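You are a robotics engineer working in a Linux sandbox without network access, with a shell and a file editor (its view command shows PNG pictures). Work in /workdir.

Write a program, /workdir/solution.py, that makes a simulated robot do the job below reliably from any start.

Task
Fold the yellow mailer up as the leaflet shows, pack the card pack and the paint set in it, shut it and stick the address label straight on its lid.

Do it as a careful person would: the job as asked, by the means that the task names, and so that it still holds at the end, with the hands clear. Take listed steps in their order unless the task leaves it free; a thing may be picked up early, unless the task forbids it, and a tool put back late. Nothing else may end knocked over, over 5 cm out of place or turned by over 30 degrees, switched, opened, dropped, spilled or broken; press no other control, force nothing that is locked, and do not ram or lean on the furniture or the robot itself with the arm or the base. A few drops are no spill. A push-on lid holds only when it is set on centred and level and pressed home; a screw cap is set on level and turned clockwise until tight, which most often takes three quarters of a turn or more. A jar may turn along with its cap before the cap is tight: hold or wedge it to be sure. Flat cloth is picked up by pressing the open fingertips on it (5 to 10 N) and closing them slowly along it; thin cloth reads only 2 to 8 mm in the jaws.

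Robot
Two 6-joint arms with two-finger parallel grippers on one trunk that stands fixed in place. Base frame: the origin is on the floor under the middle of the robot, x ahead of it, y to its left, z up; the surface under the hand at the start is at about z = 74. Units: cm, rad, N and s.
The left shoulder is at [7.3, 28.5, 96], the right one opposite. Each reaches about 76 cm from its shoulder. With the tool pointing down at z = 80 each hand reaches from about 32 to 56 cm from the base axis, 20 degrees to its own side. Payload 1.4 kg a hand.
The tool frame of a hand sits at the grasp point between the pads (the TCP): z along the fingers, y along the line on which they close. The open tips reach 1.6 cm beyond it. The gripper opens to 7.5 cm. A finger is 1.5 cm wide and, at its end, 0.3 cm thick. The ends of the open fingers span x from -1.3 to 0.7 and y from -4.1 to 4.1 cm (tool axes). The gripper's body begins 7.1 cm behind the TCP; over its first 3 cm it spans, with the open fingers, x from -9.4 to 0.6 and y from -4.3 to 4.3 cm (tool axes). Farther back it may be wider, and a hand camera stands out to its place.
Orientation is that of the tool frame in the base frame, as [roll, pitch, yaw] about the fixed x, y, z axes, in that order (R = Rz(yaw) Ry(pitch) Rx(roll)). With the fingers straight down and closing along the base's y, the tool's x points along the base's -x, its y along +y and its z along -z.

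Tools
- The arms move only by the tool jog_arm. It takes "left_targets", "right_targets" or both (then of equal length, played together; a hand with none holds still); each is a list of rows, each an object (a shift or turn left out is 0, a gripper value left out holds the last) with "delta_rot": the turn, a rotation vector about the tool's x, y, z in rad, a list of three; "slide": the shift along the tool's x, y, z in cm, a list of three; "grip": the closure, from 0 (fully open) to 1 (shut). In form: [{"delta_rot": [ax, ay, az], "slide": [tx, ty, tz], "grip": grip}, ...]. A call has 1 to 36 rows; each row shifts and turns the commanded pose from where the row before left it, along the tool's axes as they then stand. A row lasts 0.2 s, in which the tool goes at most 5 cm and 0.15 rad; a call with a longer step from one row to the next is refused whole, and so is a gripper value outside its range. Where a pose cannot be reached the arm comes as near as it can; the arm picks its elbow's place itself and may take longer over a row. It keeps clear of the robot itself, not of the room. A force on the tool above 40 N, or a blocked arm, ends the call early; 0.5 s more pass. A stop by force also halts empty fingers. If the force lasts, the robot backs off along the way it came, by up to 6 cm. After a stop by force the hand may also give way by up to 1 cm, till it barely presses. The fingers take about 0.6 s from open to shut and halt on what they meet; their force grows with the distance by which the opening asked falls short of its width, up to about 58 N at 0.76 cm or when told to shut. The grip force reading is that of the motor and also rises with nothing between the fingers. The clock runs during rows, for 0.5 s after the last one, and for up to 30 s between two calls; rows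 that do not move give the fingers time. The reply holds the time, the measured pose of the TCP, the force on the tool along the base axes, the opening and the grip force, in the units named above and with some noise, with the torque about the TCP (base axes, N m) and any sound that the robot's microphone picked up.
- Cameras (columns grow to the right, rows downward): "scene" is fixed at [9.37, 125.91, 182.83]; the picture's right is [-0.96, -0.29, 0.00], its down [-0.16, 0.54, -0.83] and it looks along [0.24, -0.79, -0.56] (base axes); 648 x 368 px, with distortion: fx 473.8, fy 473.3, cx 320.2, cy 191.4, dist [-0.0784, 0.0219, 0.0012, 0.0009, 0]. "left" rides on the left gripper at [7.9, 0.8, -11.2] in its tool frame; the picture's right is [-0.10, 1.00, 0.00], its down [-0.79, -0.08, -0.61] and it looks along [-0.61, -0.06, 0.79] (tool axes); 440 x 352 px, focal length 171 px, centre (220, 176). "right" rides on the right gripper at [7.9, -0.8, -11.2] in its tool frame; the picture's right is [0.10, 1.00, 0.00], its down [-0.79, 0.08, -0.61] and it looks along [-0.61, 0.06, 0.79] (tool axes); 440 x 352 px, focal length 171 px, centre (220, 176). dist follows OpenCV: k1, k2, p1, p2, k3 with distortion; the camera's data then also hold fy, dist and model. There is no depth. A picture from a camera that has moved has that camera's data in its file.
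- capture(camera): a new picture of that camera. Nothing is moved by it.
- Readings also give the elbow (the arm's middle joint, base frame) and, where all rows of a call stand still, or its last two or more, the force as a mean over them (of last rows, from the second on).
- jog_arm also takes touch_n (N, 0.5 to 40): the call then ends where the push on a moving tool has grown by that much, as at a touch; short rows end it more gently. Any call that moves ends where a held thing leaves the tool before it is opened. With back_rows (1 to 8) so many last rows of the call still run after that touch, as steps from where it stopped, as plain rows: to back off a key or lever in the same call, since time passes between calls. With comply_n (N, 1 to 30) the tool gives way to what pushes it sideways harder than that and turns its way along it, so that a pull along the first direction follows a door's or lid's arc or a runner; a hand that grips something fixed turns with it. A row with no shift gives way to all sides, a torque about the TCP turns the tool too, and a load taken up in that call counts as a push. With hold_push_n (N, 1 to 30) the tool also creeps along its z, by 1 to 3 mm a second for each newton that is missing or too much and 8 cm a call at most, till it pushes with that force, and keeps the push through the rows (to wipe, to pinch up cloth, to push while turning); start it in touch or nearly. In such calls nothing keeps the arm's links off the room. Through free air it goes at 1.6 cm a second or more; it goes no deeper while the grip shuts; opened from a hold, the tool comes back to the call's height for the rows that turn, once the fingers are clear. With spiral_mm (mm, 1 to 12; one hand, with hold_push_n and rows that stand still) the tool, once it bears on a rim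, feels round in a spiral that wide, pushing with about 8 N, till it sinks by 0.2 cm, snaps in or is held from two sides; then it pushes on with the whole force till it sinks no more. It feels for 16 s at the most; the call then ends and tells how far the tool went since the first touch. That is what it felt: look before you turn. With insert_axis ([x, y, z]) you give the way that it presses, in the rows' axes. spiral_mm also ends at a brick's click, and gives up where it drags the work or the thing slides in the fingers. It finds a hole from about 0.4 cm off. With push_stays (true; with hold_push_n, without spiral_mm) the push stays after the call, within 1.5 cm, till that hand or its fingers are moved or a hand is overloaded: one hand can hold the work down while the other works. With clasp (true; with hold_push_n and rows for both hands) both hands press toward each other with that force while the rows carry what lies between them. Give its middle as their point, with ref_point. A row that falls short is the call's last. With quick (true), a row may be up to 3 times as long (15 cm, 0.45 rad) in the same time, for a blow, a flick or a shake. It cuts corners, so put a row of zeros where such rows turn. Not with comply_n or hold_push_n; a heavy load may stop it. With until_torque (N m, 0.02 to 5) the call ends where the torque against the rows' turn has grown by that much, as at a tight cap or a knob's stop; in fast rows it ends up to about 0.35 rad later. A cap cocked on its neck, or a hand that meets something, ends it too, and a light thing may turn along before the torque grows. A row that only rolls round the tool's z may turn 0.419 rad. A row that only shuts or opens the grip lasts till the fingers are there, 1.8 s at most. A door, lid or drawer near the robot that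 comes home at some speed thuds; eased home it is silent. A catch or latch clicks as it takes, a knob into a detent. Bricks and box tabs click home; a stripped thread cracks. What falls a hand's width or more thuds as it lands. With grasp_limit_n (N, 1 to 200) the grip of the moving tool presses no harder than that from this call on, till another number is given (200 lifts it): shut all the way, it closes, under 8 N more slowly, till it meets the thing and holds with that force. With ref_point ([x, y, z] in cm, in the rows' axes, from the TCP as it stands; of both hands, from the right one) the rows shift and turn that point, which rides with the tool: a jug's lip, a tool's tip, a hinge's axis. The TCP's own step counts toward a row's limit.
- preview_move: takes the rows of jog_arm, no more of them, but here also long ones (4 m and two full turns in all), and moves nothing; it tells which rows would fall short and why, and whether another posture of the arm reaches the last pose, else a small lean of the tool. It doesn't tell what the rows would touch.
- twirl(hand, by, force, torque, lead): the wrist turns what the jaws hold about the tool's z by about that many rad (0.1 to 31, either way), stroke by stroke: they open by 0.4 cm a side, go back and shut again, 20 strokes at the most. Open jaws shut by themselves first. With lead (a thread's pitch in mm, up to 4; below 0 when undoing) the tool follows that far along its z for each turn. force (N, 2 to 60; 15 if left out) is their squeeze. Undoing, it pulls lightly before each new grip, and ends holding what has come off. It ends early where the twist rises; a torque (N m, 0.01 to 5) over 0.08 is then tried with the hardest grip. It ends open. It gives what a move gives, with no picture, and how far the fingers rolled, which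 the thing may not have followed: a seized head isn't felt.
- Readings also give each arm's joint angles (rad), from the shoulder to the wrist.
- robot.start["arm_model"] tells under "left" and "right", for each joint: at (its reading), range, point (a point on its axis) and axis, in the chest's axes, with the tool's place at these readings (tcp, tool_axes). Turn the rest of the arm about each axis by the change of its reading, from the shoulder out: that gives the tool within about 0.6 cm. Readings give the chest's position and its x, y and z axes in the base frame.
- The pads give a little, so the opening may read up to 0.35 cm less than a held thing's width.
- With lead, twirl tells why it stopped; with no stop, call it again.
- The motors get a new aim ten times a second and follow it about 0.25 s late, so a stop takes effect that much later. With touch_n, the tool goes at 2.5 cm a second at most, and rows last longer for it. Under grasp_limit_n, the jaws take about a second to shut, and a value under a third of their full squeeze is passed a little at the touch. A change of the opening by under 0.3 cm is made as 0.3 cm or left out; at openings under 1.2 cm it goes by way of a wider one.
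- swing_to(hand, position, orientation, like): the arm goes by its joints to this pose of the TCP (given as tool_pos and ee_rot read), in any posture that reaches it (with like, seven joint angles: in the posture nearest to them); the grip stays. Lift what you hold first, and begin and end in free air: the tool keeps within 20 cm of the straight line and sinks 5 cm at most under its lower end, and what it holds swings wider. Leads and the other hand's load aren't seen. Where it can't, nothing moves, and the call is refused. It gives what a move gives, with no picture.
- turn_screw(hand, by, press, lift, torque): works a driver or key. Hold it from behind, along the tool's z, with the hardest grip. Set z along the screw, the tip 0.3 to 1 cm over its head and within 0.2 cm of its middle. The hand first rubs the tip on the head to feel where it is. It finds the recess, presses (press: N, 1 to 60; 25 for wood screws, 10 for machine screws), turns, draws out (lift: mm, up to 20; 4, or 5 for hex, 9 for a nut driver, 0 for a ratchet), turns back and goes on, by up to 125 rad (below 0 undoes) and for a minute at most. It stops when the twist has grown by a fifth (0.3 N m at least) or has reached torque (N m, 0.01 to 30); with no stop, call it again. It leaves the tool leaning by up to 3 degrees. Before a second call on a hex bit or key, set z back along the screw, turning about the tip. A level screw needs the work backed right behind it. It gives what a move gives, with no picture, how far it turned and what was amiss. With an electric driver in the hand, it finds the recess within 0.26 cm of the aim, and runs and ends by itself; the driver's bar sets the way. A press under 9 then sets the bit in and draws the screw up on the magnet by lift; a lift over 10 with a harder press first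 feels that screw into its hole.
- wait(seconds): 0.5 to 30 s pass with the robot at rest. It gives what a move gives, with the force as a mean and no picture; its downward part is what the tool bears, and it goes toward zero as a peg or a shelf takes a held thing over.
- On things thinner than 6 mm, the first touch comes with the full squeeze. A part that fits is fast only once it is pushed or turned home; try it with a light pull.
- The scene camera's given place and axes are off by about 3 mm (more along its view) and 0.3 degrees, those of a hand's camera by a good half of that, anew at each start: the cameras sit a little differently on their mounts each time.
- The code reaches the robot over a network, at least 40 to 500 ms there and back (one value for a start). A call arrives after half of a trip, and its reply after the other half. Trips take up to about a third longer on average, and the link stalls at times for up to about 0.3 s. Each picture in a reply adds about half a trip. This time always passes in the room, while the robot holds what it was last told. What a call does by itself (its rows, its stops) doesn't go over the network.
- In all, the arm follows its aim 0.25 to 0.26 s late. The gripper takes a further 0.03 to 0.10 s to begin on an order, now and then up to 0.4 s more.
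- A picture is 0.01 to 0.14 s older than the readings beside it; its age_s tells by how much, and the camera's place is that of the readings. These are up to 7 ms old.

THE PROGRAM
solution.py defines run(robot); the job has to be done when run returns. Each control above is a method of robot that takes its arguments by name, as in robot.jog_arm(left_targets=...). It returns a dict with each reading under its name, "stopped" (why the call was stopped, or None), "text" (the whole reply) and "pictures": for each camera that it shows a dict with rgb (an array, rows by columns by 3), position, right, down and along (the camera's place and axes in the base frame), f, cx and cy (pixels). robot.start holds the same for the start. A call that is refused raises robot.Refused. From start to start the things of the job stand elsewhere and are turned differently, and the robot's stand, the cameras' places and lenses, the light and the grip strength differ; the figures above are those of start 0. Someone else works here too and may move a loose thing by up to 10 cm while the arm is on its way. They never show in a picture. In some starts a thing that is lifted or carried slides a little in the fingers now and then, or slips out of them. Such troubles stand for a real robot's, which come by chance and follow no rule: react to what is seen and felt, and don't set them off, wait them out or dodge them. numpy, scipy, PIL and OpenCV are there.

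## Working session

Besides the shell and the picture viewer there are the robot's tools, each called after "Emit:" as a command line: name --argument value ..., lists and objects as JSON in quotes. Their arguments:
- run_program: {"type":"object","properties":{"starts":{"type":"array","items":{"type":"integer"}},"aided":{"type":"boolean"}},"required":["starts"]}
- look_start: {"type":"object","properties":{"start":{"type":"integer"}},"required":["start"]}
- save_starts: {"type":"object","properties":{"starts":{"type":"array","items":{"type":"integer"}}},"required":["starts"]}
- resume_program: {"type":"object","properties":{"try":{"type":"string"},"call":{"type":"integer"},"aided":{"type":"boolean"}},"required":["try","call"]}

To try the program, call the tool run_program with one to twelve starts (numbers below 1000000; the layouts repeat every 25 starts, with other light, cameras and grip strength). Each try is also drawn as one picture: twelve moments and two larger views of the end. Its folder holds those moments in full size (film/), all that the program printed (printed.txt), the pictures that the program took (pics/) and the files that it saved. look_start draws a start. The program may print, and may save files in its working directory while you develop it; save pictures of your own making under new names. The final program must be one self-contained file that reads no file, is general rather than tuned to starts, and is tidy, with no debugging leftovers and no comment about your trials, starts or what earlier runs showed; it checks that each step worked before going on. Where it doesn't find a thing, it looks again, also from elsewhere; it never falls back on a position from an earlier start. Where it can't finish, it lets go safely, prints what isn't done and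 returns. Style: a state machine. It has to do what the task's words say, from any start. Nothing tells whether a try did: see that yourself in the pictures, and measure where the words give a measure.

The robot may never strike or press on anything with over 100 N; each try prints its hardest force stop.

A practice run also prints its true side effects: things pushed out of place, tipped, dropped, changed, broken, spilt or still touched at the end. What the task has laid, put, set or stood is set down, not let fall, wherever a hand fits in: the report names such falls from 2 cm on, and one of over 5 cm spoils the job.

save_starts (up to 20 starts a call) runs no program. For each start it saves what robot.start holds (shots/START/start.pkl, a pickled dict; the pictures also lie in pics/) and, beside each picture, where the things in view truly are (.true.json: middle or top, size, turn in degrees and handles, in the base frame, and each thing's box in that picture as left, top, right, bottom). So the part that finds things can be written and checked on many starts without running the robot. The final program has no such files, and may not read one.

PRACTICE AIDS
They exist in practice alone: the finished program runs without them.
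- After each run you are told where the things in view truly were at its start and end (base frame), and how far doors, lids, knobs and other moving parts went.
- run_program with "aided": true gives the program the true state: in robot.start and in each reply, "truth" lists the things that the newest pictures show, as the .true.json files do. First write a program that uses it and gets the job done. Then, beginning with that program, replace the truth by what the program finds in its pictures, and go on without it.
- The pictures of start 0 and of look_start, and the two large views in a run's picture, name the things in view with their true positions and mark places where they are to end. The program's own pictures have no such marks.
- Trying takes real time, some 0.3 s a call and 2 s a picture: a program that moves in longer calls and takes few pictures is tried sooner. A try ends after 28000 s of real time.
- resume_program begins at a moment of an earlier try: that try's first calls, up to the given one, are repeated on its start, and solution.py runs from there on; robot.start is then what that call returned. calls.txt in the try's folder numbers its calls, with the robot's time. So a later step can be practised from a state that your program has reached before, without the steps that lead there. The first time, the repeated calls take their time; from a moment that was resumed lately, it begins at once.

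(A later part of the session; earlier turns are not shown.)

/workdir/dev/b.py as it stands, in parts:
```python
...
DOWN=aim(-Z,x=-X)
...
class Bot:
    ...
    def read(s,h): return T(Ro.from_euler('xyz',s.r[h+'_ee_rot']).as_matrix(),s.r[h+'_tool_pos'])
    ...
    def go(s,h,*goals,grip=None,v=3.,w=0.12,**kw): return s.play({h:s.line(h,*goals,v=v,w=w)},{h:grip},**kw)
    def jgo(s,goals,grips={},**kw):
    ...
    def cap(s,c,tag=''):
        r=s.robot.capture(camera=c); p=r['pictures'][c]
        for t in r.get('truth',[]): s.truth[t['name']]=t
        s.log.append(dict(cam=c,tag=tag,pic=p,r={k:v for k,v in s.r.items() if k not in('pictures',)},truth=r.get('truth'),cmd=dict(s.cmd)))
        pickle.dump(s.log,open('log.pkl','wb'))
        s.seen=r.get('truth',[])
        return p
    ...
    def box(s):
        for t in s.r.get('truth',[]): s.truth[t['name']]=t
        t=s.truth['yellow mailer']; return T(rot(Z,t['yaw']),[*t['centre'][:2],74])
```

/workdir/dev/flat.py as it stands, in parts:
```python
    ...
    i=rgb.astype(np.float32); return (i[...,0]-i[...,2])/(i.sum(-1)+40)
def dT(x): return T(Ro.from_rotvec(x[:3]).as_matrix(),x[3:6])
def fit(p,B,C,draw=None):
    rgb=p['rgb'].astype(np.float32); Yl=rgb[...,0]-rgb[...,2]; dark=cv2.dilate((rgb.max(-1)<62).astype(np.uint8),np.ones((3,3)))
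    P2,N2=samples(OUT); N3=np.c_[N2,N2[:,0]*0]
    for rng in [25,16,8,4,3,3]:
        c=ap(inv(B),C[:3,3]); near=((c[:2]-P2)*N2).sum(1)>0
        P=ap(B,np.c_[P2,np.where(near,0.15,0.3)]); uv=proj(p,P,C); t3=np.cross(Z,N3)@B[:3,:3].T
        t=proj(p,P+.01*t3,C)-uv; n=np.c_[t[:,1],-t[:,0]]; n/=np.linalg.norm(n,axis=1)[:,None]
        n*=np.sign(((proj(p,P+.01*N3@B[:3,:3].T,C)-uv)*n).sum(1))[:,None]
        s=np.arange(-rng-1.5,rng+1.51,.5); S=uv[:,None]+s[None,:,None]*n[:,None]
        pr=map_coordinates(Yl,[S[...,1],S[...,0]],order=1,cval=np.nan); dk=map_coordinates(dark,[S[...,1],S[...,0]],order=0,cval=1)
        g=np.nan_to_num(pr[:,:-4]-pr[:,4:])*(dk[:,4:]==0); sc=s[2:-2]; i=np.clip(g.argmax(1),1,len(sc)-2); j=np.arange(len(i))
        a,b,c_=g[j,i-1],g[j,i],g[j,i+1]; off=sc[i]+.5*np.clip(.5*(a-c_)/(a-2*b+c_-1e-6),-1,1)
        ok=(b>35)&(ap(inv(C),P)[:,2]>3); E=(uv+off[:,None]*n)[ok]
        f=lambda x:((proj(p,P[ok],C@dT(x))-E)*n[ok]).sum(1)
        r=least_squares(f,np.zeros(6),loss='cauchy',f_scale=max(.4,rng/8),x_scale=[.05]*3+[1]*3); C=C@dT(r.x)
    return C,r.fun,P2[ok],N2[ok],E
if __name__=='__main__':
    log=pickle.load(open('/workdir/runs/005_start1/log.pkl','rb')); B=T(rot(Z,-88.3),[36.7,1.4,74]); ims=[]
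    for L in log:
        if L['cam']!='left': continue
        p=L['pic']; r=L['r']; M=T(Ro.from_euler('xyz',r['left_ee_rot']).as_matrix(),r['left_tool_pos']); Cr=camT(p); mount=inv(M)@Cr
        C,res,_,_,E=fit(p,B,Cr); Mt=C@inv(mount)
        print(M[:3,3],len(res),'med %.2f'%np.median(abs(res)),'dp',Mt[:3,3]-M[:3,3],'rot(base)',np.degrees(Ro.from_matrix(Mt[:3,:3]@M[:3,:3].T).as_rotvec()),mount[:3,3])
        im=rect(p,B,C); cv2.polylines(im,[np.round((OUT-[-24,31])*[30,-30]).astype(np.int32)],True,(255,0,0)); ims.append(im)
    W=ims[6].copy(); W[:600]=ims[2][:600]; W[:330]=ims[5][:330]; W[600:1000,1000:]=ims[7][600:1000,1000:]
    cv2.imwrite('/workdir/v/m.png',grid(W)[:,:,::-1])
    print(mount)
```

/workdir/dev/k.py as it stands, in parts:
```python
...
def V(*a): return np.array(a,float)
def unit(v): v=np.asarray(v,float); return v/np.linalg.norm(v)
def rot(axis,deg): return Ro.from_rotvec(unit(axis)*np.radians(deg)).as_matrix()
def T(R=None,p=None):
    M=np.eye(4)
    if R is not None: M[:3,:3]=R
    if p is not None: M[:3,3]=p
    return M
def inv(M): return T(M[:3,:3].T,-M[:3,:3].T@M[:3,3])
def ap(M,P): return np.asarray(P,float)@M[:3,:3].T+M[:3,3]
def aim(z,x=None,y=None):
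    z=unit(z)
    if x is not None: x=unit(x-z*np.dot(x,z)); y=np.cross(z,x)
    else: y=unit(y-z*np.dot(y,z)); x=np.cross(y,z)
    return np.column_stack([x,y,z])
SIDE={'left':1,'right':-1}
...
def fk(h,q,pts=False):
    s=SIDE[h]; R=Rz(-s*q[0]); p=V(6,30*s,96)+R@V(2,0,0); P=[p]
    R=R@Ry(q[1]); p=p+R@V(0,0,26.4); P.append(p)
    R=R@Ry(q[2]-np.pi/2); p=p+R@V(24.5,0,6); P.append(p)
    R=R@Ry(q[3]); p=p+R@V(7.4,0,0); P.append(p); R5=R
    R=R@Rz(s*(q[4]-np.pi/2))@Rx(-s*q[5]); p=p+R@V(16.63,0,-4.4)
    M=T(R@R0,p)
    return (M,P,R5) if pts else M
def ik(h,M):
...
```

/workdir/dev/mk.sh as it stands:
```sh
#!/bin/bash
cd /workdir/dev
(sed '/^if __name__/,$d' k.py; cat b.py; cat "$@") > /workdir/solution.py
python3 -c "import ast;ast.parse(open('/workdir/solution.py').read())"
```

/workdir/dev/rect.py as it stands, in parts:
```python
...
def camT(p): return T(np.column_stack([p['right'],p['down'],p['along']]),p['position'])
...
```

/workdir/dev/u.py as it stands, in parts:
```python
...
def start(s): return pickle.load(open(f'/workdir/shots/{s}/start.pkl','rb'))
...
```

View /workdir/v/m.png

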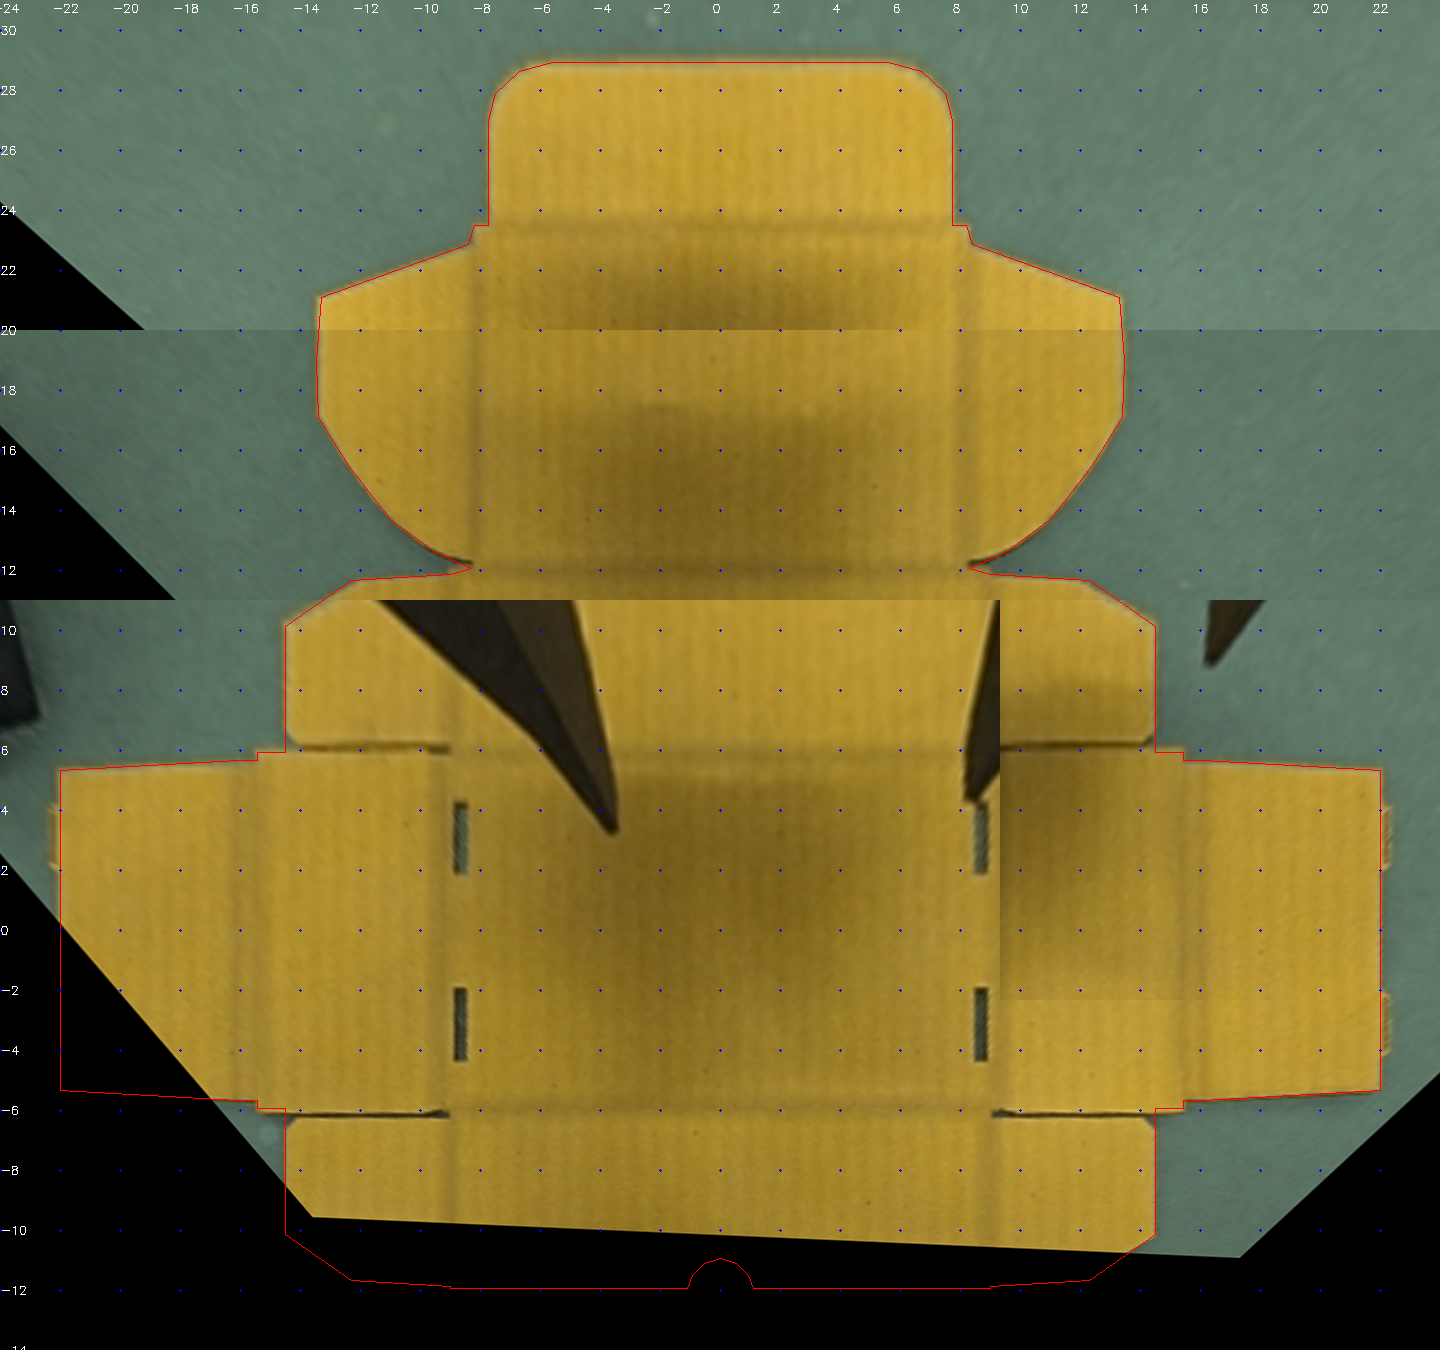

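```bash
cd /workdir/dev && cat > e2.py <<'E'
def run(robot):
    b=Bot(robot); B=b.box(); rng=np.random.default_rng(1)
    G=np.array([[x,y,0] for x,y in [(-22,5),(-22,-5),(22,5),(22,-5),(14,-11),(-14,-11),(14,11),(-14,11),(13,20),(-13,20),(7,29),(-7,29)]])
    b.jgo({'right':T(DOWN,[25,-45,100]),'left':T(DOWN,[25,45,100])})
    for h in ['left','right']:
        s=SIDE[h]; p=robot.start['pictures'][h]
        r=robot.start; mount=inv(T(Ro.from_euler('xyz',r[h+'_ee_rot']).as_matrix(),r[h+'_tool_pos']))@T(np.column_stack([p['right'],p['down'],p['along']]),p['position'])
        n=0
        while n<22:
            z=unit([rng.uniform(-.4,1.2),rng.uniform(-1.3,1.3),-1]); a=rng.uniform(-np.pi,np.pi)
            M=T(aim(z,x=V(np.cos(a),np.sin(a),0)),ap(B,[rng.uniform(-16,16),rng.uniform(-12,14),rng.uniform(10,17)]))
            if ik(h,M)[1]<0.15: continue
            C=M@mount
            if C[2,3]<90 or C[0,3]<22: continue
            Q=ap(inv(C)@B,G); uv=Q[:,:2]/Q[:,2:]*171
            if ((Q[:,2]>0)&(abs(uv[:,0])<215)&(uv[:,1]>-170)&(uv[:,1]<50)).sum()<8: continue
            q0=ik(h,b.cmd[h])[0];q1=ik(h,M)[0]
            P=[fk(h,q0+(q1-q0)*t) for t in np.linspace(0,1,12)]
            if min(m[2,3] for m in P)<83.5 or min((m@mount)[0,3] for m in P if (m@mount)[2,3]<104 or m is P[-1])<(15 if n==0 else 20): continue
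            b.jgo({h:M},say=False); b.cap(h); n+=1
        b.jgo({h:T(DOWN,[25,45*s,100])})
E
./mk.sh e2.py
```

```text
(no output)
```

Emit:
run_program --starts '[1,26]' --aided true

```text
start 1: the program ran to its end; ended at 161 s after 91 calls; force stops 0; side effects: none; picture: runs/006_start1/film.png
truly, at the start (base frame, cm): yellow mailer middle [36.7, 1.4, 74.1], turned -88.0 degrees; card pack middle [44.5, -31.8, 76.0], turned -172.0 degrees; yellow mailer inside top [37.1, 1.4, 74.3], turned -88.0 degrees; paint set middle [45.1, -41.8, 76.0], turned -179.0 degrees; address label middle [42.7, 30.3, 81.5], turned -73.0 degrees; yellow mailer left front ear middle [27.6, 12.8, 74.1], turned to -0.0 degrees (shut 90.0, open 0.0); yellow mailer left outer wall middle [36.4, 13.8, 74.1], turned to -0.0 degrees (shut 90.0, open 0.0); yellow mailer left wall top middle [36.3, 17.2, 74.1], turned to 0.0 degrees (shut 90.0, open 0.0); yellow mailer front wall middle [27.8, 1.2, 74.1], turned to 0.0 degrees (shut 90.0, open 0.0); yellow mailer left inner wall middle [36.2, 20.5, 74.1], turned to 0.0 degrees (shut 90.0, open 0.0); yellow mailer left back ear middle [45.2, 13.3, 74.1], turned to 0.0 degrees (shut 90.0, open 0.0); yellow mailer back wall middle [45.7, 1.7, 74.1], turned to -0.0 degrees (shut 90.0, open 0.0); yellow mailer right inner wall middle [37.2, -17.7, 74.1], turned to 0.0 degrees (shut 90.0, open 0.0); yellow mailer right wall top middle [37.1, -14.3, 74.1], turned to 0.0 degrees (shut 90.0, open 0.0); yellow mailer right front ear middle [28.2, -10.4, 74.1], turned to -0.0 degrees (shut 90.0, open 0.0); yellow mailer right outer wall middle [37.1, -11.0, 74.1], turned to -0.0 degrees (shut 90.0, open 0.0)
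truly, at the end (base frame, cm): yellow mailer middle [36.7, 1.4, 74.1], turned -88.0 degrees; card pack middle [44.5, -31.8, 76.0], turned -172.0 degrees; yellow mailer inside top [37.1, 1.4, 74.3], turned -88.0 degrees; paint set middle [45.1, -41.8, 76.0], turned -179.0 degrees; address label middle [42.7, 30.3, 81.5], turned -73.0 degrees; folded painting t-shirt middle [42.0, 51.5, 77.1], turned -89.0 degrees; small goods board middle [44.8, -36.8, 74.5], turned -176.0 degrees; label feeder middle [46.3, 31.5, 77.7], turned -73.0 degrees; yellow mailer left inner wall middle [36.2, 20.5, 74.1], turned to 0.0 degrees (shut 90.0, open 0.0); yellow mailer right inner wall middle [37.2, -17.7, 74.1], turned to 0.0 degrees (shut 90.0, open 0.0); yellow mailer left wall top middle [36.3, 17.2, 74.1], turned to 0.0 degrees (shut 90.0, open 0.0); yellow mailer right wall top middle [37.1, -14.3, 74.1], turned to 0.0 degrees (shut 90.0, open 0.0); yellow mailer left front ear middle [27.6, 12.8, 74.1], turned to -0.0 degrees (shut 90.0, open 0.0); yellow mailer left outer wall middle [36.4, 13.8, 74.1], turned to -0.0 degrees (shut 90.0, open 0.0); yellow mailer right front ear middle [28.2, -10.4, 74.1], turned to -0.0 degrees (shut 90.0, open 0.0); blue ringed brush middle [62.0, -46.2, 76.1], turned -90.0 degrees
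truly, parts that move: yellow mailer left front ear turns from 90 (shut) to 0 (open) degrees: -0 at the start, -0 to -0 on the way, -0 at the end; yellow mailer left outer wall turns from 90 (shut) to 0 (open) degrees: -0 at the start, -0 to -0 on the way, -0 at the end; yellow mailer left wall top turns from 90 (shut) to 0 (open) degrees: 0 at the start, 0 to 0 on the way, 0 at the end; yellow mailer front wall turns from 90 (shut) to 0 (open) degrees: 0 at the start, 0 to 0 on the way, 0 at the end; yellow mailer left inner wall turns from 90 (shut) to 0 (open) degrees: 0 at the start, 0 to 0 on the way, 0 at the end; yellow mailer left back ear turns from 90 (shut) to 0 (open) degrees: 0 at the start, 0 to 0 on the way, 0 at the end; yellow mailer back wall turns from 90 (shut) to 0 (open) degrees: -0 at the start, -0 to -0 on the way, -0 at the end; yellow mailer right inner wall turns from 90 (shut) to 0 (open) degrees: 0 at the start, 0 to 0 on the way, 0 at the end
 t2.8 r at [ 24.92 -44.91  99.96] err [-0.08  0.09 -0.04] 0.5deg F [1.6, -0.3, 1.7] o 7.5 
 t2.8 l at [ 25.15  44.99 100.06] err [ 0.15 -0.01  0.06] 0.5deg F [0.4, -0.1, 1.2] o 7.5 
 t78.4 l at [ 25.27  44.8  100.21] err [ 0.27 -0.2   0.21] 1.5deg F [2.0, -0.2, -0.4] o 7.5 
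 t161.2 r at [ 25.49 -44.76 100.07] err [0.49 0.24 0.07] 1.1deg F [-0.1, 1.1, -2.4] o 7.5

start 26: the program ran to its end; ended at 150 s after 91 calls; force stops 0; side effects: none; picture: runs/006_start26/film.png
truly, at the start (base frame, cm): yellow mailer middle [36.7, 1.4, 74.1], turned -88.0 degrees; card pack middle [44.5, -31.8, 76.0], turned -172.0 degrees; yellow mailer inside top [37.1, 1.4, 74.3], turned -88.0 degrees; paint set middle [45.1, -41.8, 76.0], turned -179.0 degrees; address label middle [42.7, 30.3, 81.5], turned -73.0 degrees; yellow mailer right inner wall middle [37.2, -17.7, 74.1], turned to 0.0 degrees (shut 90.0, open 0.0); yellow mailer front wall middle [27.8, 1.2, 74.1], turned to 0.0 degrees (shut 90.0, open 0.0); yellow mailer left front ear middle [27.6, 12.8, 74.1], turned to -0.0 degrees (shut 90.0, open 0.0); yellow mailer left outer wall middle [36.4, 13.8, 74.1], turned to -0.0 degrees (shut 90.0, open 0.0); yellow mailer right wall top middle [37.1, -14.3, 74.1], turned to 0.0 degrees (shut 90.0, open 0.0); yellow mailer left wall top middle [36.3, 17.2, 74.1], turned to 0.0 degrees (shut 90.0, open 0.0); yellow mailer right outer wall middle [37.1, -11.0, 74.1], turned to -0.0 degrees (shut 90.0, open 0.0); yellow mailer right front ear middle [28.2, -10.4, 74.1], turned to -0.0 degrees (shut 90.0, open 0.0); yellow mailer left inner wall middle [36.2, 20.5, 74.1], turned to 0.0 degrees (shut 90.0, open 0.0); yellow mailer back wall middle [45.7, 1.7, 74.1], turned to -0.0 degrees (shut 90.0, open 0.0); yellow mailer left back ear middle [45.2, 13.3, 74.1], turned to 0.0 degrees (shut 90.0, open 0.0)
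truly, at the end (base frame, cm): yellow mailer middle [36.7, 1.4, 74.1], turned -88.0 degrees; card pack middle [44.5, -31.8, 76.0], turned -172.0 degrees; yellow mailer inside top [37.1, 1.4, 74.3], turned -88.0 degrees; paint set middle [45.1, -41.8, 76.0], turned -179.0 degrees; folded painting t-shirt middle [42.0, 51.5, 77.1], turned -89.0 degrees; small goods board middle [44.8, -36.8, 74.5], turned -176.0 degrees; label feeder middle [46.3, 31.5, 77.7], turned -73.0 degrees; yellow mailer left inner wall middle [36.2, 20.5, 74.1], turned to 0.0 degrees (shut 90.0, open 0.0); yellow mailer right inner wall middle [37.2, -17.7, 74.1], turned to 0.0 degrees (shut 90.0, open 0.0); yellow mailer left wall top middle [36.3, 17.2, 74.1], turned to 0.0 degrees (shut 90.0, open 0.0); yellow mailer right wall top middle [37.1, -14.3, 74.1], turned to 0.0 degrees (shut 90.0, open 0.0); yellow mailer left front ear middle [27.6, 12.8, 74.1], turned to -0.0 degrees (shut 90.0, open 0.0); yellow mailer left outer wall middle [36.4, 13.8, 74.1], turned to -0.0 degrees (shut 90.0, open 0.0); yellow mailer right front ear middle [28.2, -10.4, 74.1], turned to -0.0 degrees (shut 90.0, open 0.0); blue ringed brush middle [62.0, -46.2, 76.1], turned -90.0 degrees; yellow mailer right outer wall middle [37.1, -11.0, 74.1], turned to -0.0 degrees (shut 90.0, open 0.0)
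truly, parts that move: yellow mailer right inner wall turns from 90 (shut) to 0 (open) degrees: 0 at the start, 0 to 0 on the way, 0 at the end; yellow mailer front wall turns from 90 (shut) to 0 (open) degrees: 0 at the start, 0 to 0 on the way, 0 at the end; yellow mailer left front ear turns from 90 (shut) to 0 (open) degrees: -0 at the start, -0 to -0 on the way, -0 at the end; yellow mailer left outer wall turns from 90 (shut) to 0 (open) degrees: -0 at the start, -0 to -0 on the way, -0 at the end; yellow mailer right wall top turns from 90 (shut) to 0 (open) degrees: 0 at the start, 0 to 0 on the way, 0 at the end; yellow mailer left wall top turns from 90 (shut) to 0 (open) degrees: 0 at the start, 0 to 0 on the way, 0 at the end; yellow mailer right outer wall turns from 90 (shut) to 0 (open) degrees: -0 at the start, -0 to -0 on the way, -0 at the end; yellow mailer right front ear turns from 90 (shut) to 0 (open) degrees: -0 at the start, -0 to -0 on the way, -0 at the end
 t3.0 r at [ 24.92 -45.05  99.68] err [-0.08 -0.05 -0.32] 0.8deg F [0.4, -0.1, -0.3] o 7.5 
 t3.0 l at [25.34 45.07 99.97] err [ 0.34  0.07 -0.03] 0.4deg F [2.9, 0.0, 0.3] o 7.5 
 t73.3 l at [25.3  44.7  99.94] err [ 0.3  -0.3  -0.06] 1.5deg F [1.3, 1.4, -0.3] o 7.5 
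 t150.2 r at [ 25.46 -44.86 100.05] err [0.46 0.14 0.05] 0.9deg F [2.1, -1.3, 0.1] o 7.5
```

```bash
cd /workdir/dev && ls -l --time-style=full-iso ../runs/006_start*/pics/000_left.png ../runs/006_start*/log.pkl ../runs/006_start*/film.png && cat > cal.py <<'E'
from flat import *
import sys
B=T(rot(Z,-88.3),[36.7,1.4,74]); data={}
for run in ['006_start1','006_start26']:
    log=pickle.load(open(f'/workdir/runs/{run}/log.pkl','rb'))
    for h in SIDE:
        Ls=[L for L in log if L['cam']==h]
        Ms=[T(Ro.from_euler('xyz',L['r'][h+'_ee_rot']).as_matrix(),L['r'][h+'_tool_pos']) for L in Ls]
        ms=[inv(M)@camT(L['pic']) for M,L in zip(Ms,Ls)]
        mount=T(Ro.from_matrix([m[:3,:3] for m in ms]).mean().as_matrix(),np.median([m[:3,3] for m in ms],0))
        print(run,h,mount[:3,3],Ro.from_matrix(mount[:3,:3]).as_rotvec().round(4).tolist()); E=np.eye(4); D=[]
        for L in Ls:
            p=L['pic']; M=camT(p)@inv(mount)
            C,res,P2,N2,Ed=fit(p,B,M@E@mount); Mt=C@inv(mount)
            if np.median(abs(res))<0.35: E=inv(M)@Mt
            e=inv(M)@Mt
            if run=='006_start1' and h=='left': print(ik(h,M)[0],len(res),'med %.2f'%np.median(abs(res)),'dp',Mt[:3,3]-M[:3,3],'rot(tool)',np.degrees(Ro.from_matrix(e[:3,:3]).as_rotvec()))
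            D.append((M,Mt,np.median(abs(res)),L['cmd'][h]))
        data[run,h]=D
pickle.dump(data,open('cal.pkl','wb'))
E
python3 cal.py
```

```text
-rw-r--r-- 1 agent agent  1469868 1970-01-01 00:00:00.000000000 +0000 ../runs/006_start1/film.png
-rw-r--r-- 1 agent agent 20820671 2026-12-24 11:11:42.735229190 +0000 ../runs/006_start1/log.pkl
-rw-r--r-- 1 agent agent   230052 1970-01-01 00:00:00.000000000 +0000 ../runs/006_start1/pics/000_left.png
-rw-r--r-- 1 agent agent  1533427 1970-01-01 00:00:00.000000000 +0000 ../runs/006_start26/film.png
-rw-r--r-- 1 agent agent 20823303 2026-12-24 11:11:34.443228840 +0000 ../runs/006_start26/log.pkl
-rw-r--r-- 1 agent agent   255570 1970-01-01 00:00:00.000000000 +0000 ../runs/006_start26/pics/000_left.png
006_start1 left [  7.92   0.69 -11.2 ] [-0.4963, -0.5476, 1.6008]
[ 1.29  0.35  2.14  0.89  2.44 -1.59] 212 med 0.17 dp [-0.88  0.32 -0.28] rot(tool) [-0.66 -1.52 -6.62]
[ 0.81 -0.07  2.59 -0.09  2.09 -0.6 ] 174 med 0.10 dp [-0.82 -0.23  0.32] rot(tool) [ 0.12 -2.14 -5.29]
[ 0.81  0.53  1.51  1.21  1.73 -0.4 ] 215 med 0.20 dp [-0.57 -0.5  -0.06] rot(tool) [ 0.4  -2.34 -5.31]
[0.34 0.43 1.92 0.46 1.31 0.26] 171 med 0.18 dp [-0.33 -0.16  0.72] rot(tool) [ 1.49 -1.67 -3.95]
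[ 0.48  0.52  1.62  0.67  1.25 -0.75] 184 med 0.12 dp [-0.33  0.25  0.55] rot(tool) [-0.63 -2.09 -4.22]
[0.15 0.58 1.45 0.99 1.3  1.19] 152 med 0.12 dp [0.14 0.12 0.78] rot(tool) [ 2.31  0.67 -4.18]
[ 0.39  0.06  2.37  0.03  1.23 -1.51] 193 med 0.14 dp [-0.58  0.51  0.81] rot(tool) [-1.92 -0.99 -4.03]
[ 0.59 -0.04  2.32  0.25  1.58 -0.7 ] 205 med 0.10 dp [-0.63  0.06  0.59] rot(tool) [-0.43 -2.21 -4.61]
[ 1.19  0.41  2.2   0.56  2.24 -0.99] 190 med 0.14 dp [-0.9   0.07 -0.18] rot(tool) [-0.02 -1.67 -6.1 ]
[ 0.69 -0.01  2.38  0.27  1.62 -0.98] 206 med 0.16 dp [-0.74 -0.14  0.52] rot(tool) [-1.03 -1.95 -4.57]
[ 0.38 -0.13  2.74 -0.37  1.18 -1.4 ] 170 med 0.14 dp [-0.83  0.36  0.79] rot(tool) [-1.74 -1.36 -3.55]
[0.84 0.5  1.6  1.02 1.96 0.22] 223 med 0.14 dp [-0.61 -0.44 -0.05] rot(tool) [ 1.64 -1.24 -5.67]
[ 1.22  0.92  1.08  1.26  2.36 -0.68] 209 med 0.11 dp [-0.74  0.11 -0.59] rot(tool) [ 0.75 -1.5  -6.19]
[ 0.27  0.51  1.68  0.63  0.98 -1.85] 173 med 0.11 dp [-0.22  0.41  0.66] rot(tool) [-1.79 -0.57 -3.6 ]
[ 0.43 -0.36  2.64  0.18  1.22 -0.81] 226 med 0.09 dp [-0.59  0.09  0.79] rot(tool) [-0.95 -2.02 -3.85]
[ 0.18  0.53  1.67  0.67  0.85 -0.11] 155 med 0.13 dp [-0.4   0.24  0.87] rot(tool) [ 0.62 -1.83 -3.16]
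[ 0.46  0.09  2.14  0.27  1.32 -0.16] 188 med 0.14 dp [-0.56  0.08  0.83] rot(tool) [ 0.47 -1.97 -4.1 ]
[0.24 0.54 1.79 0.71 1.15 1.38] 155 med 0.17 dp [0.1  0.11 0.81] rot(tool) [ 2.21  0.73 -3.83]
[0.83 0.73 1.19 1.18 1.76 0.31] 190 med 0.17 dp [-0.48 -0.43  0.04] rot(tool) [ 1.67 -1.35 -5.39]
[-0.03  0.23  2.45  0.29  0.82  1.73] 219 med 0.17 dp [-0.04  0.47  1.  ] rot(tool) [ 1.71  1.41 -2.99]
[0.51 0.61 1.52 0.77 1.39 0.79] 136 med 0.13 dp [-0.09  0.04  0.6 ] rot(tool) [ 2.3  -0.7  -4.45]
[ 0.79  0.13  2.29 -0.03  1.94 -0.6 ] 170 med 0.11 dp [-0.64  0.03  0.39] rot(tool) [ 0.12 -1.94 -5.07]
006_start1 right [  7.93  -0.79 -11.25] [-0.5335, -0.4836, 1.4151]
006_start26 left [  7.91   0.79 -11.18] [-0.4961, -0.5474, 1.6021]
006_start26 right [  7.88  -0.75 -11.23] [-0.5337, -0.484, 1.4158]
```

```bash
cd /workdir/dev && cat > cal2.py <<'E'
from flat import *
data=pickle.load(open('cal.pkl','rb'))
def grav(h,q):
    def U(q):
        M,P,R5=fk(h,q,True)
        return 1.3*(P[0][2]+P[1][2])/2+1.0*(P[1][2]+P[2][2])/2+.45*P[2][2]+.4*P[3][2]+.9*ap(M,[-4.0,0,-9])[2]
    return np.array([(U(q+1e-4*e)-U(q))/1e-4 for e in np.eye(6)])*-0.098
def run(D,h,parts):
    Q=[ik(h,d[0])[0] for d in D]; G=[grav(h,q) for q in Q]; S=[np.sign(ik(h,d[3])[0]-q) for d,q in zip(D,Q)]
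    sz={'dq':6,'g':6,'tool':6,'base':6,'sg':6,'dir':6,'gain':6}
    sig={'dq':[.05]*6,'g':[.02]*6,'tool':[.005]*3+[.2]*3,'base':[.01]*3+[.3]*3,'sg':[.02]*6,'dir':[.01]*6,'gain':[.02]*6}
    sg=np.concatenate([sig[p] for p in parts])
    def f(x,full=False):
        v={p:np.zeros(6) for p in sz}; v.update({p:x[6*i:6*i+6] for i,p in enumerate(parts)}); out=[]
        for d,q,g,s in zip(D,Q,G,S):
            Bs=T(None,[37,0,74])@dT(v['base'])@T(None,[-37,0,-74])
            M=Bs@fk(h,q+v['dq']+v['g']*g+v['sg']*np.tanh(g/0.1)+v['dir']*s+v['gain']*(q-[.5,.4,1.8,.6,1.57,0]))@dT(v['tool'])
            e=inv(M)@d[1]; out.append(np.r_[e[:3,3],np.degrees(Ro.from_matrix(e[:3,:3]).as_rotvec())])
        out=np.array(out)
        if full: return out,v
        return np.r_[(out/[.05,.05,.05,.15,.15,.15]).ravel(),x/sg]
    r=least_squares(f,np.zeros(6*len(parts)),loss='soft_l1',x_scale=sg); o,v=f(r.x,True)
    print(' ',parts,'rms',np.sqrt((o**2).mean(0)))
    return v
for k,D in data.items():
    D=[d for d in D if d[2]<.35]; print(k,len(D))
    for parts in [['dq','tool','base'],['dq','tool','base','g'],['dq','tool','base','g','sg'],['dq','tool','base','g','dir'],['dq','tool','base','g','gain'],['dq','tool','base','g','sg','dir']]:
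        v=run(D,k[1],parts)
    for p in parts: print('     ',p,np.degrees(v[p]) if p not in('tool','base') else np.r_[np.degrees(v[p][:3]),v[p][3:]])
E
python3 cal2.py
```

```text
('006_start1', 'left') 22
  ['dq', 'tool', 'base'] rms [0.08 0.08 0.07 0.15 0.14 0.16]
  ['dq', 'tool', 'base', 'g'] rms [0.07 0.08 0.04 0.12 0.11 0.12]
  ['dq', 'tool', 'base', 'g', 'sg'] rms [0.07 0.08 0.04 0.12 0.11 0.12]
  ['dq', 'tool', 'base', 'g', 'dir'] rms [0.07 0.09 0.04 0.12 0.11 0.11]
  ['dq', 'tool', 'base', 'g', 'gain'] rms [0.07 0.08 0.04 0.1  0.1  0.09]
  ['dq', 'tool', 'base', 'g', 'sg', 'dir'] rms [0.06 0.08 0.04 0.12 0.11 0.1 ]
      dq [-0.57 -0.59  0.61 -2.19 -1.67  4.29]
      tool [-0.01 -0.01 -0.04  0.08  0.11 -0.24]
      base [ 0.17 -0.56  0.06 -0.48  0.34  0.31]
      g [-0.    0.07 -0.05  0.44  0.2   0.03]
      sg [-0.   -0.09  0.1   0.05  0.16  0.33]
      dir [-0.04 -0.    0.01  0.03 -0.02 -0.06]
('006_start1', 'right') 22
  ['dq', 'tool', 'base'] rms [0.07 0.1  0.06 0.14 0.15 0.18]
  ['dq', 'tool', 'base', 'g'] rms [0.07 0.09 0.04 0.13 0.11 0.14]
  ['dq', 'tool', 'base', 'g', 'sg'] rms [0.06 0.09 0.04 0.11 0.11 0.13]
  ['dq', 'tool', 'base', 'g', 'dir'] rms [0.07 0.08 0.04 0.13 0.11 0.14]
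  ['dq', 'tool', 'base', 'g', 'gain'] rms [0.07 0.07 0.04 0.14 0.11 0.13]
  ['dq', 'tool', 'base', 'g', 'sg', 'dir'] rms [0.07 0.08 0.04 0.11 0.11 0.12]
      dq [-0.15  0.17  0.71  0.65 -0.14 -1.04]
      tool [-0.01 -0.15 -0.02  0.11  0.05  0.24]
      base [-0.16 -1.29  0.32  0.98  0.16  0.45]
      g [ 0.    0.04 -0.02  0.26  0.4   0.03]
      sg [0.   0.03 0.11 0.16 0.11 0.31]
      dir [-0.01 -0.04 -0.02 -0.    0.02 -0.06]
('006_start26', 'left') 22
  ['dq', 'tool', 'base'] rms [0.07 0.1  0.05 0.17 0.17 0.19]
  ['dq', 'tool', 'base', 'g'] rms [0.07 0.1  0.03 0.13 0.12 0.14]
  ['dq', 'tool', 'base', 'g', 'sg'] rms [0.06 0.09 0.03 0.14 0.13 0.14]
  ['dq', 'tool', 'base', 'g', 'dir'] rms [0.07 0.1  0.03 0.14 0.12 0.1 ]
  ['dq', 'tool', 'base', 'g', 'gain'] rms [0.06 0.1  0.03 0.12 0.12 0.11]
  ['dq', 'tool', 'base', 'g', 'sg', 'dir'] rms [0.06 0.09 0.03 0.14 0.13 0.09]
      dq [-0.52 -0.37  0.63 -2.3  -1.73  4.35]
      tool [-0.13 -0.17 -0.05  0.13  0.41  0.05]
      base [ 0.13 -0.57  0.1  -0.63  0.33  0.47]
      g [ 0.    0.06 -0.07  0.54  0.42  0.04]
      sg [-0.   -0.06  0.1   0.02  0.18  0.39]
      dir [-0.01  0.02  0.03  0.01 -0.01 -0.09]
('006_start26', 'right') 22
  ['dq', 'tool', 'base'] rms [0.08 0.08 0.07 0.15 0.17 0.22]
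  ['dq', 'tool', 'base', 'g'] rms [0.08 0.07 0.05 0.14 0.15 0.18]
  ['dq', 'tool', 'base', 'g', 'sg'] rms [0.07 0.08 0.05 0.12 0.15 0.16]
  ['dq', 'tool', 'base', 'g', 'dir'] rms [0.08 0.07 0.05 0.14 0.14 0.14]
  ['dq', 'tool', 'base', 'g', 'gain'] rms [0.08 0.06 0.05 0.13 0.15 0.16]
  ['dq', 'tool', 'base', 'g', 'sg', 'dir'] rms [0.07 0.07 0.05 0.12 0.15 0.14]
      dq [-0.33  0.25  0.78  0.45 -0.14 -1.35]
      tool [-0.23 -0.17 -0.01  0.01  0.    0.02]
      base [-0.24 -1.21  0.43  0.87  0.11  0.52]
      g [-0.    0.03 -0.01  0.16  0.27  0.04]
      sg [-0.    0.04  0.12  0.2   0.13  0.38]
      dir [-0.08 -0.03  0.01  0.03  0.   -0.07]
```

```bash
cd /workdir/dev && python3 - <<'E'
from flat import *
data=pickle.load(open('cal.pkl','rb'))
for k,D in data.items():
    h=k[1]; Q=np.array([ik(h,d[0])[0] for d in D]); C=np.array([ik(h,d[3])[0] for d in D])
    E=np.degrees(C-Q)[1:]; S=np.sign(np.diff(C,axis=0))
    print(k,'lag',(E*S).mean(0),'sd',(E*S).std(0),'bias',(E-S*(E*S).mean(0)).mean(0))
    if k==('006_start1','left'): print(np.c_[E*S,np.degrees(np.diff(C,axis=0)).round()][:12])
E
```

```text
('006_start1', 'left') lag [0.13 0.46 0.33 0.17 0.31 0.34] sd [0.71 0.57 0.62 0.52 0.67 0.22] bias [-0.54 -0.27  0.26 -0.31 -0.5   0.06]
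[[   0.15    0.22    0.2     0.42    0.21    0.19  -28.    -24.     26.    -56.    -21.     58.  ]
 [   0.18    0.43    0.25   -0.08    0.07    0.57    1.     35.    -62.     75.    -20.     12.  ]
 [  -0.08    0.92    0.16    0.02    0.13    0.73  -27.     -7.     23.    -43.    -24.     38.  ]
 [   0.29    0.53    0.14   -0.19    0.44    0.39    8.      6.    -17.     12.     -4.    -59.  ]
 [   0.14    1.06    1.43    0.67    0.14    0.51  -19.      4.    -11.     19.      3.    112.  ]
 [   0.15    0.25   -0.01    0.02    0.28    0.51   14.    -31.     54.    -55.     -4.   -156.  ]
 [   0.18    0.75    0.23    0.34    0.18    0.29   12.     -6.     -3.     13.     20.     47.  ]
 [  -0.15   -0.09   -0.09   -0.05    0.03    0.12   34.     26.     -7.     18.     38.    -17.  ]
 [   1.18    1.12    1.06    0.97    0.91    0.2   -29.    -25.     11.    -18.    -37.      1.  ]
 [   1.3     0.58    1.08    1.21    1.02   -0.08  -18.     -7.     21.    -37.    -25.    -24.  ]
 [  -0.51   -0.07    0.18    0.03   -0.44    0.59   27.     37.    -67.     81.     45.     93.  ]
 [  -0.63   -0.82   -1.22   -0.89    0.12    0.38   21.     23.    -29.     13.     24.    -53.  ]]
('006_start1', 'right') lag [0.03 0.57 0.34 0.27 0.27 0.33] sd [0.27 0.78 0.69 0.79 0.34 0.72] bias [ 0.13  0.62  0.24 -0.5   0.17  0.62]
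('006_start26', 'left') lag [0.21 0.41 0.38 0.32 0.37 0.25] sd [0.44 0.48 0.53 0.51 0.66 0.36] bias [-0.33 -0.33  0.38 -0.32 -0.49  0.22]
('006_start26', 'right') lag [0.15 0.64 0.37 0.27 0.27 0.29] sd [0.26 0.75 0.51 0.24 0.23 0.25] bias [-0.23  0.64 -0.31  0.1   0.01  0.16]
```

```bash
cd /workdir/dev && python3 - <<'E'
import re
src=open('cal2.py').read().split('for k,D in data.items()')[0]
exec(src)
out={}
for h in SIDE:
    D=[d for d in data['006_start1',h] if d[2]<.35]
    v=run(D,h,['dq','tool','base','g']); out[h]=np.r_[v['dq'],v['tool'],v['base'],v['g']].round(5).tolist()
open('c1.py','w').write('CAL='+repr(out)+'''
def dT(x): return T(Ro.from_rotvec(x[:3]).as_matrix(),x[3:6])
def grav(h,q):
    def U(q):
        M,P,R5=fk(h,q,True)
        return 1.3*(P[0][2]+P[1][2])/2+1.0*(P[1][2]+P[2][2])/2+.45*P[2][2]+.4*P[3][2]+.9*ap(M,[-4.0,0,-9])[2]
    return np.array([(U(q+1e-4*e)-U(q))/1e-4 for e in np.eye(6)])*-0.098
def true(h,M):
    c=np.array(CAL[h]); q=ik(h,M)[0]
    return T(None,[37,0,74])@dT(c[12:18])@T(None,[-37,0,-74])@fk(h,q+c[:6]+c[18:]*grav(h,q))@dT(c[6:12])
def toread(h,Mt):
    M=Mt
    for _ in range(3): M=M@inv(true(h,M))@Mt
    return M
def at(R,p,tip=(0,0,1.6)): return T(R,np.array(p,float)-R@np.array(tip,float))
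class Dev(Bot):
    B=T(rot(Z,-88.3),[36.7,1.4,74])
    def w(s,h,M): return toread(h,s.B@M)
    def now(s,h): return inv(s.B)@true(h,s.read(h))
    def mv(s,h,*Ms,tip=(0,0,1.6),cap=None,**kw):
        r=s.go(h,*[s.w(h,M) for M in Ms],say=False,**kw); s.rep(h,tip,cap); return r
    def jmv(s,h,M,grip=None,tip=(0,0,1.6),cap=None):
        s.jgo({h:s.w(h,M)},{h:grip},say=False); s.rep(h,tip,cap)
    def rep(s,h,tip=(0,0,1.6),cap=None):
        r=s.r; s.seen=r.get('truth',[])
        if cap: s.cap(cap)
        extra=[l for l in r['text'].split('\\n') if not l.startswith(('left','right','chest','time','truth','stopped')) or 'short' in l]
        m=[inv(s.B)@T(rot(Z,t['yaw']),t['centre']) for t in s.seen if t['name']=='yellow mailer']
        print('t%.0f'%r['time'],h[0],'tip',ap(s.now(h),tip),'lag',s.B[:3,:3].T@(s.cmd[h][:3,3]-s.read(h)[:3,3]),'F',(s.B[:3,:3].T@r[h+'_wrist_force']).round(1),'o',r[h+'_opening'],r['stopped'] or '',*extra,
              ' '.join('%s=%.0f'%(''.join(w[0] for w in t['name'][14:].split()),t['now']) for t in s.seen if 'now' in t and abs(t['now'])>0.6),
              *['| box %.1f %.1f %.1f %.0f'%(*k[:3,3],np.degrees(np.arctan2(k[1,0],k[0,0]))) for k in m])
''')
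E
cat > e3.py <<'E'
def run(robot):
    b=Dev(robot)
    RL=aim([0.45,0.25,-1],x=V(-.3,-1,0))
    b.jgo({'right':T(DOWN,[32,-30,97])},say=False)
    b.jmv('left',at(RL,[-3,0,5]),grip=1)
    for z in [1,0.3,-0.2,-0.7,-1.2]: b.mv('left',at(RL,[-3,0,z]),v=1.5)
    a=np.radians(55); R=aim([-np.cos(a),0,-np.sin(a)],x=-Y); g=2.5
    tip=V(0,g/2,1.6)*(1 if (R@Y)[0]>0 else -1); tip[2]=1.6; print(tip,R@Y)
    b.jmv('right',at(R,[23.5,0,5],tip),grip=1-g/7.5,tip=tip,cap='right')
    for p in [[23.5,0,1],[23.5,0,-0.2],[22.5,0,-0.2],[22,0,-0.2],[21.5,0,-0.2],[21,0,-0.2]]: b.mv('right',at(R,p,tip),tip=tip,v=1)
    b.cap('right')
    for t in [5,10,20,30,45]:
        p=V(9.3,0,0)+11.7*V(np.cos(np.radians(t)),0,np.sin(np.radians(t)))
        b.mv('right',at(R,p,tip),tip=tip,v=.7,cap='right')
    b.cap('scene')
E
./mk.sh c1.py e3.py
```

```text
  ['dq', 'tool', 'base', 'g'] rms [0.07 0.08 0.04 0.12 0.11 0.12]
  ['dq', 'tool', 'base', 'g'] rms [0.07 0.09 0.04 0.13 0.11 0.14]
```

Emit:
run_program --starts '[1]' --aided true

```text
start 1: the program ran to its end; ended at 23 s after 27 calls; force stops 0; side effects: parcel is still touched; picture: runs/007_start1/film.png
truly, at the start (base frame, cm): yellow mailer middle [36.7, 1.4, 74.1], turned -88.0 degrees; card pack middle [44.5, -31.8, 76.0], turned -172.0 degrees; yellow mailer inside top [37.1, 1.4, 74.3], turned -88.0 degrees; paint set middle [45.1, -41.8, 76.0], turned -179.0 degrees; address label middle [42.7, 30.3, 81.5], turned -73.0 degrees; yellow mailer left front ear middle [27.6, 12.8, 74.1], turned to -0.0 degrees (shut 90.0, open 0.0); yellow mailer left outer wall middle [36.4, 13.8, 74.1], turned to -0.0 degrees (shut 90.0, open 0.0); yellow mailer left wall top middle [36.3, 17.2, 74.1], turned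 to 0.0 degrees (shut 90.0, open 0.0); yellow mailer front wall middle [27.8, 1.2, 74.1], turned to 0.0 degrees (shut 90.0, open 0.0); yellow mailer left inner wall middle [36.2, 20.5, 74.1], turned to 0.0 degrees (shut 90.0, open 0.0); yellow mailer left back ear middle [45.2, 13.3, 74.1], turned to 0.0 degrees (shut 90.0, open 0.0); yellow mailer back wall middle [45.7, 1.7, 74.1], turned to -0.0 degrees (shut 90.0, open 0.0); yellow mailer right inner wall middle [37.2, -17.7, 74.1], turned to 0.0 degrees (shut 90.0, open 0.0); yellow mailer right wall top middle [37.1, -14.3, 74.1], turned to 0.0 degrees (shut 90.0, open 0.0); yellow mailer right front ear middle [28.2, -10.4, 74.1], turned to -0.0 degrees (shut 90.0, open 0.0); yellow mailer right outer wall middle [37.1, -11.0, 74.1], turned to -0.0 degrees (shut 90.0, open 0.0)
truly, at the end (base frame, cm): yellow mailer middle [36.9, 1.2, 74.1], turned -88.0 degrees; card pack middle [44.5, -31.8, 76.0], turned -172.0 degrees; yellow mailer inside top [37.3, 1.2, 74.3], turned -88.0 degrees; paint set middle [45.1, -41.8, 76.0], turned -179.0 degrees; address label middle [42.7, 30.3, 81.5], turned -73.0 degrees; yellow mailer left outer wall middle [36.5, 13.6, 74.1], turned to 0.0 degrees (shut 90.0, open 0.0); yellow mailer front wall middle [28.0, 1.0, 74.2], turned to 0.1 degrees (shut 90.0, open 0.0); yellow mailer right inner wall middle [37.4, -17.9, 74.2], turned to -0.0 degrees (shut 90.0, open 0.0); yellow mailer right wall top middle [37.3, -14.6, 74.2], turned to -0.0 degrees (shut 90.0, open 0.0); yellow mailer back wall middle [45.8, 1.4, 74.1], turned to 0.0 degrees (shut 90.0, open 0.0); yellow mailer right outer wall middle [37.2, -11.2, 74.2], turned to 0.0 degrees (shut 90.0, open 0.0);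 yellow mailer left front ear middle [27.7, 12.6, 74.2], turned to 0.0 degrees (shut 90.0, open 0.0); yellow mailer left back ear middle [45.4, 13.1, 74.2], turned to 0.0 degrees (shut 90.0, open 0.0); yellow mailer left wall top middle [36.4, 17.0, 74.2], turned to -0.0 degrees (shut 90.0, open 0.0); yellow mailer right front ear middle [28.4, -10.7, 74.2], turned to -0.0 degrees (shut 90.0, open 0.0); yellow mailer right back ear middle [46.0, -10.2, 74.2], turned to 0.0 degrees (shut 90.0, open 0.0)
truly, parts that move: yellow mailer left front ear turns from 90 (shut) to 0 (open) degrees: -0 at the start, -0 to -0 on the way, 0 at the end; yellow mailer left outer wall turns from 90 (shut) to 0 (open) degrees: -0 at the start, -0 to -0 on the way, 0 at the end; yellow mailer left wall top turns from 90 (shut) to 0 (open) degrees: 0 at the start, 0 to 0 on the way, -0 at the end; yellow mailer front wall turns from 90 (shut) to 0 (open) degrees: 0 at the start, 0 to 0.1 on the way, 0.1 at the end; yellow mailer left inner wall turns from 90 (shut) to 0 (open) degrees: 0 at the start, 0 to 0 on the way, -0 at the end; yellow mailer left back ear turns from 90 (shut) to 0 (open) degrees: 0 at the start, 0 to 0 on the way, 0 at the end; yellow mailer back wall turns from 90 (shut) to 0 (open) degrees: -0 at the start, -0 to -0 on the way, 0 at the end; yellow mailer right inner wall turns from 90 (shut) to 0 (open) degrees: 0 at the start, 0 to 0 on the way, -0 at the end
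t3 l tip [-2.95  0.19  5.53] lag [-0.05 -0.18 -0.52] F [1.4 0.4 1.3] o 0.0   | box 0.0 0.0 0.1 0
t4 l tip [-2.94  0.23  1.49] lag [-0.06 -0.22 -0.49] F [ 0.4 -0.   0.7] o 0.0   | box 0.0 0.0 0.1 0
t5 l tip [-3.    0.19  0.75] lag [-0.   -0.18 -0.45] F [ 0.6 -0.3  1.6] o 0.0   | box 0.0 0.0 0.1 0
t6 l tip [-2.94  0.22  0.72] lag [-0.06 -0.21 -0.92] F [-0.3 -1.4  3.6] o 0.0   | box 0.0 0.0 0.1 0
t7 l tip [-2.81  0.25  0.68] lag [-0.18 -0.24 -1.37] F [-3.8 -2.9  8.7] o 0.0   | box 0.1 0.1 0.1 0
t8 l tip [-2.7   0.26  0.64] lag [-0.27 -0.26 -1.81] F [-3.2 -2.  11.3] o 0.0   | box 0.1 0.1 0.1 0
[-0.   -1.25  1.6 ] [-0.82  0.    0.57]
t9 r tip [23.49  0.02  5.59] lag [ 0.03  0.   -0.6 ] F [-0.4  0.8  1.8] o 2.46   | box 0.1 0.1 0.1 0
t11 r tip [23.55  0.2   1.29] lag [-0.04 -0.19 -0.29] F [-0.2 -0.1  1.1] o 2.46   | box 0.2 0.2 0.1 0
t12 r tip [23.56  0.22  0.1 ] lag [-0.06 -0.21 -0.31] F [ 0.3 -0.3  0. ] o 2.46   | box 0.2 0.2 0.1 0
t13 r tip [23.07  0.39  0.04] lag [-0.57 -0.37 -0.23] F [4.2 3.2 2.7] o 2.46   | box 0.2 0.2 0.1 0
t14 r tip [22.76  0.4   0.03] lag [-0.75 -0.39 -0.23] F [4.5 1.7 2.5] o 2.46   | box 0.2 0.2 0.1 0
t15 r tip [22.    0.49  0.05] lag [-0.47 -0.47 -0.25] F [0.8 1.5 0.3] o 2.46   | box 0.2 0.2 0.1 0
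t16 r tip [21.8   0.49  0.03] lag [-0.79 -0.48 -0.22] F [4.9 1.  2.5] o 2.46   | box 0.2 0.2 0.1 0
t17 r tip [21.55  0.13  0.43] lag [-0.56 -0.12  0.59] F [ 1.2  1.3 -2.1] o 2.46   | box 0.2 0.2 0.1 0
t18 r tip [21.14 -0.16  1.51] lag [-0.28  0.14  0.53] F [ 0.9  1.1 -2.3] o 2.46   | box 0.2 0.2 0.1 0
t20 r tip [20.66 -0.35  3.42] lag [-0.34  0.34  0.59] F [ 1.1 -0.7 -1.1] o 2.46   | box 0.2 0.2 0.1 0
t21 r tip [19.74 -0.21  5.17] lag [-0.27  0.19  0.69] F [ 0.9  0.4 -2.2] o 2.46   | box 0.2 0.2 0.1 0
t23 r tip [18.   -0.25  7.63] lag [-0.4   0.24  0.66] F [-0.3 -0.9 -1.4] o 2.46   | box 0.2 0.2 0.1 0
```

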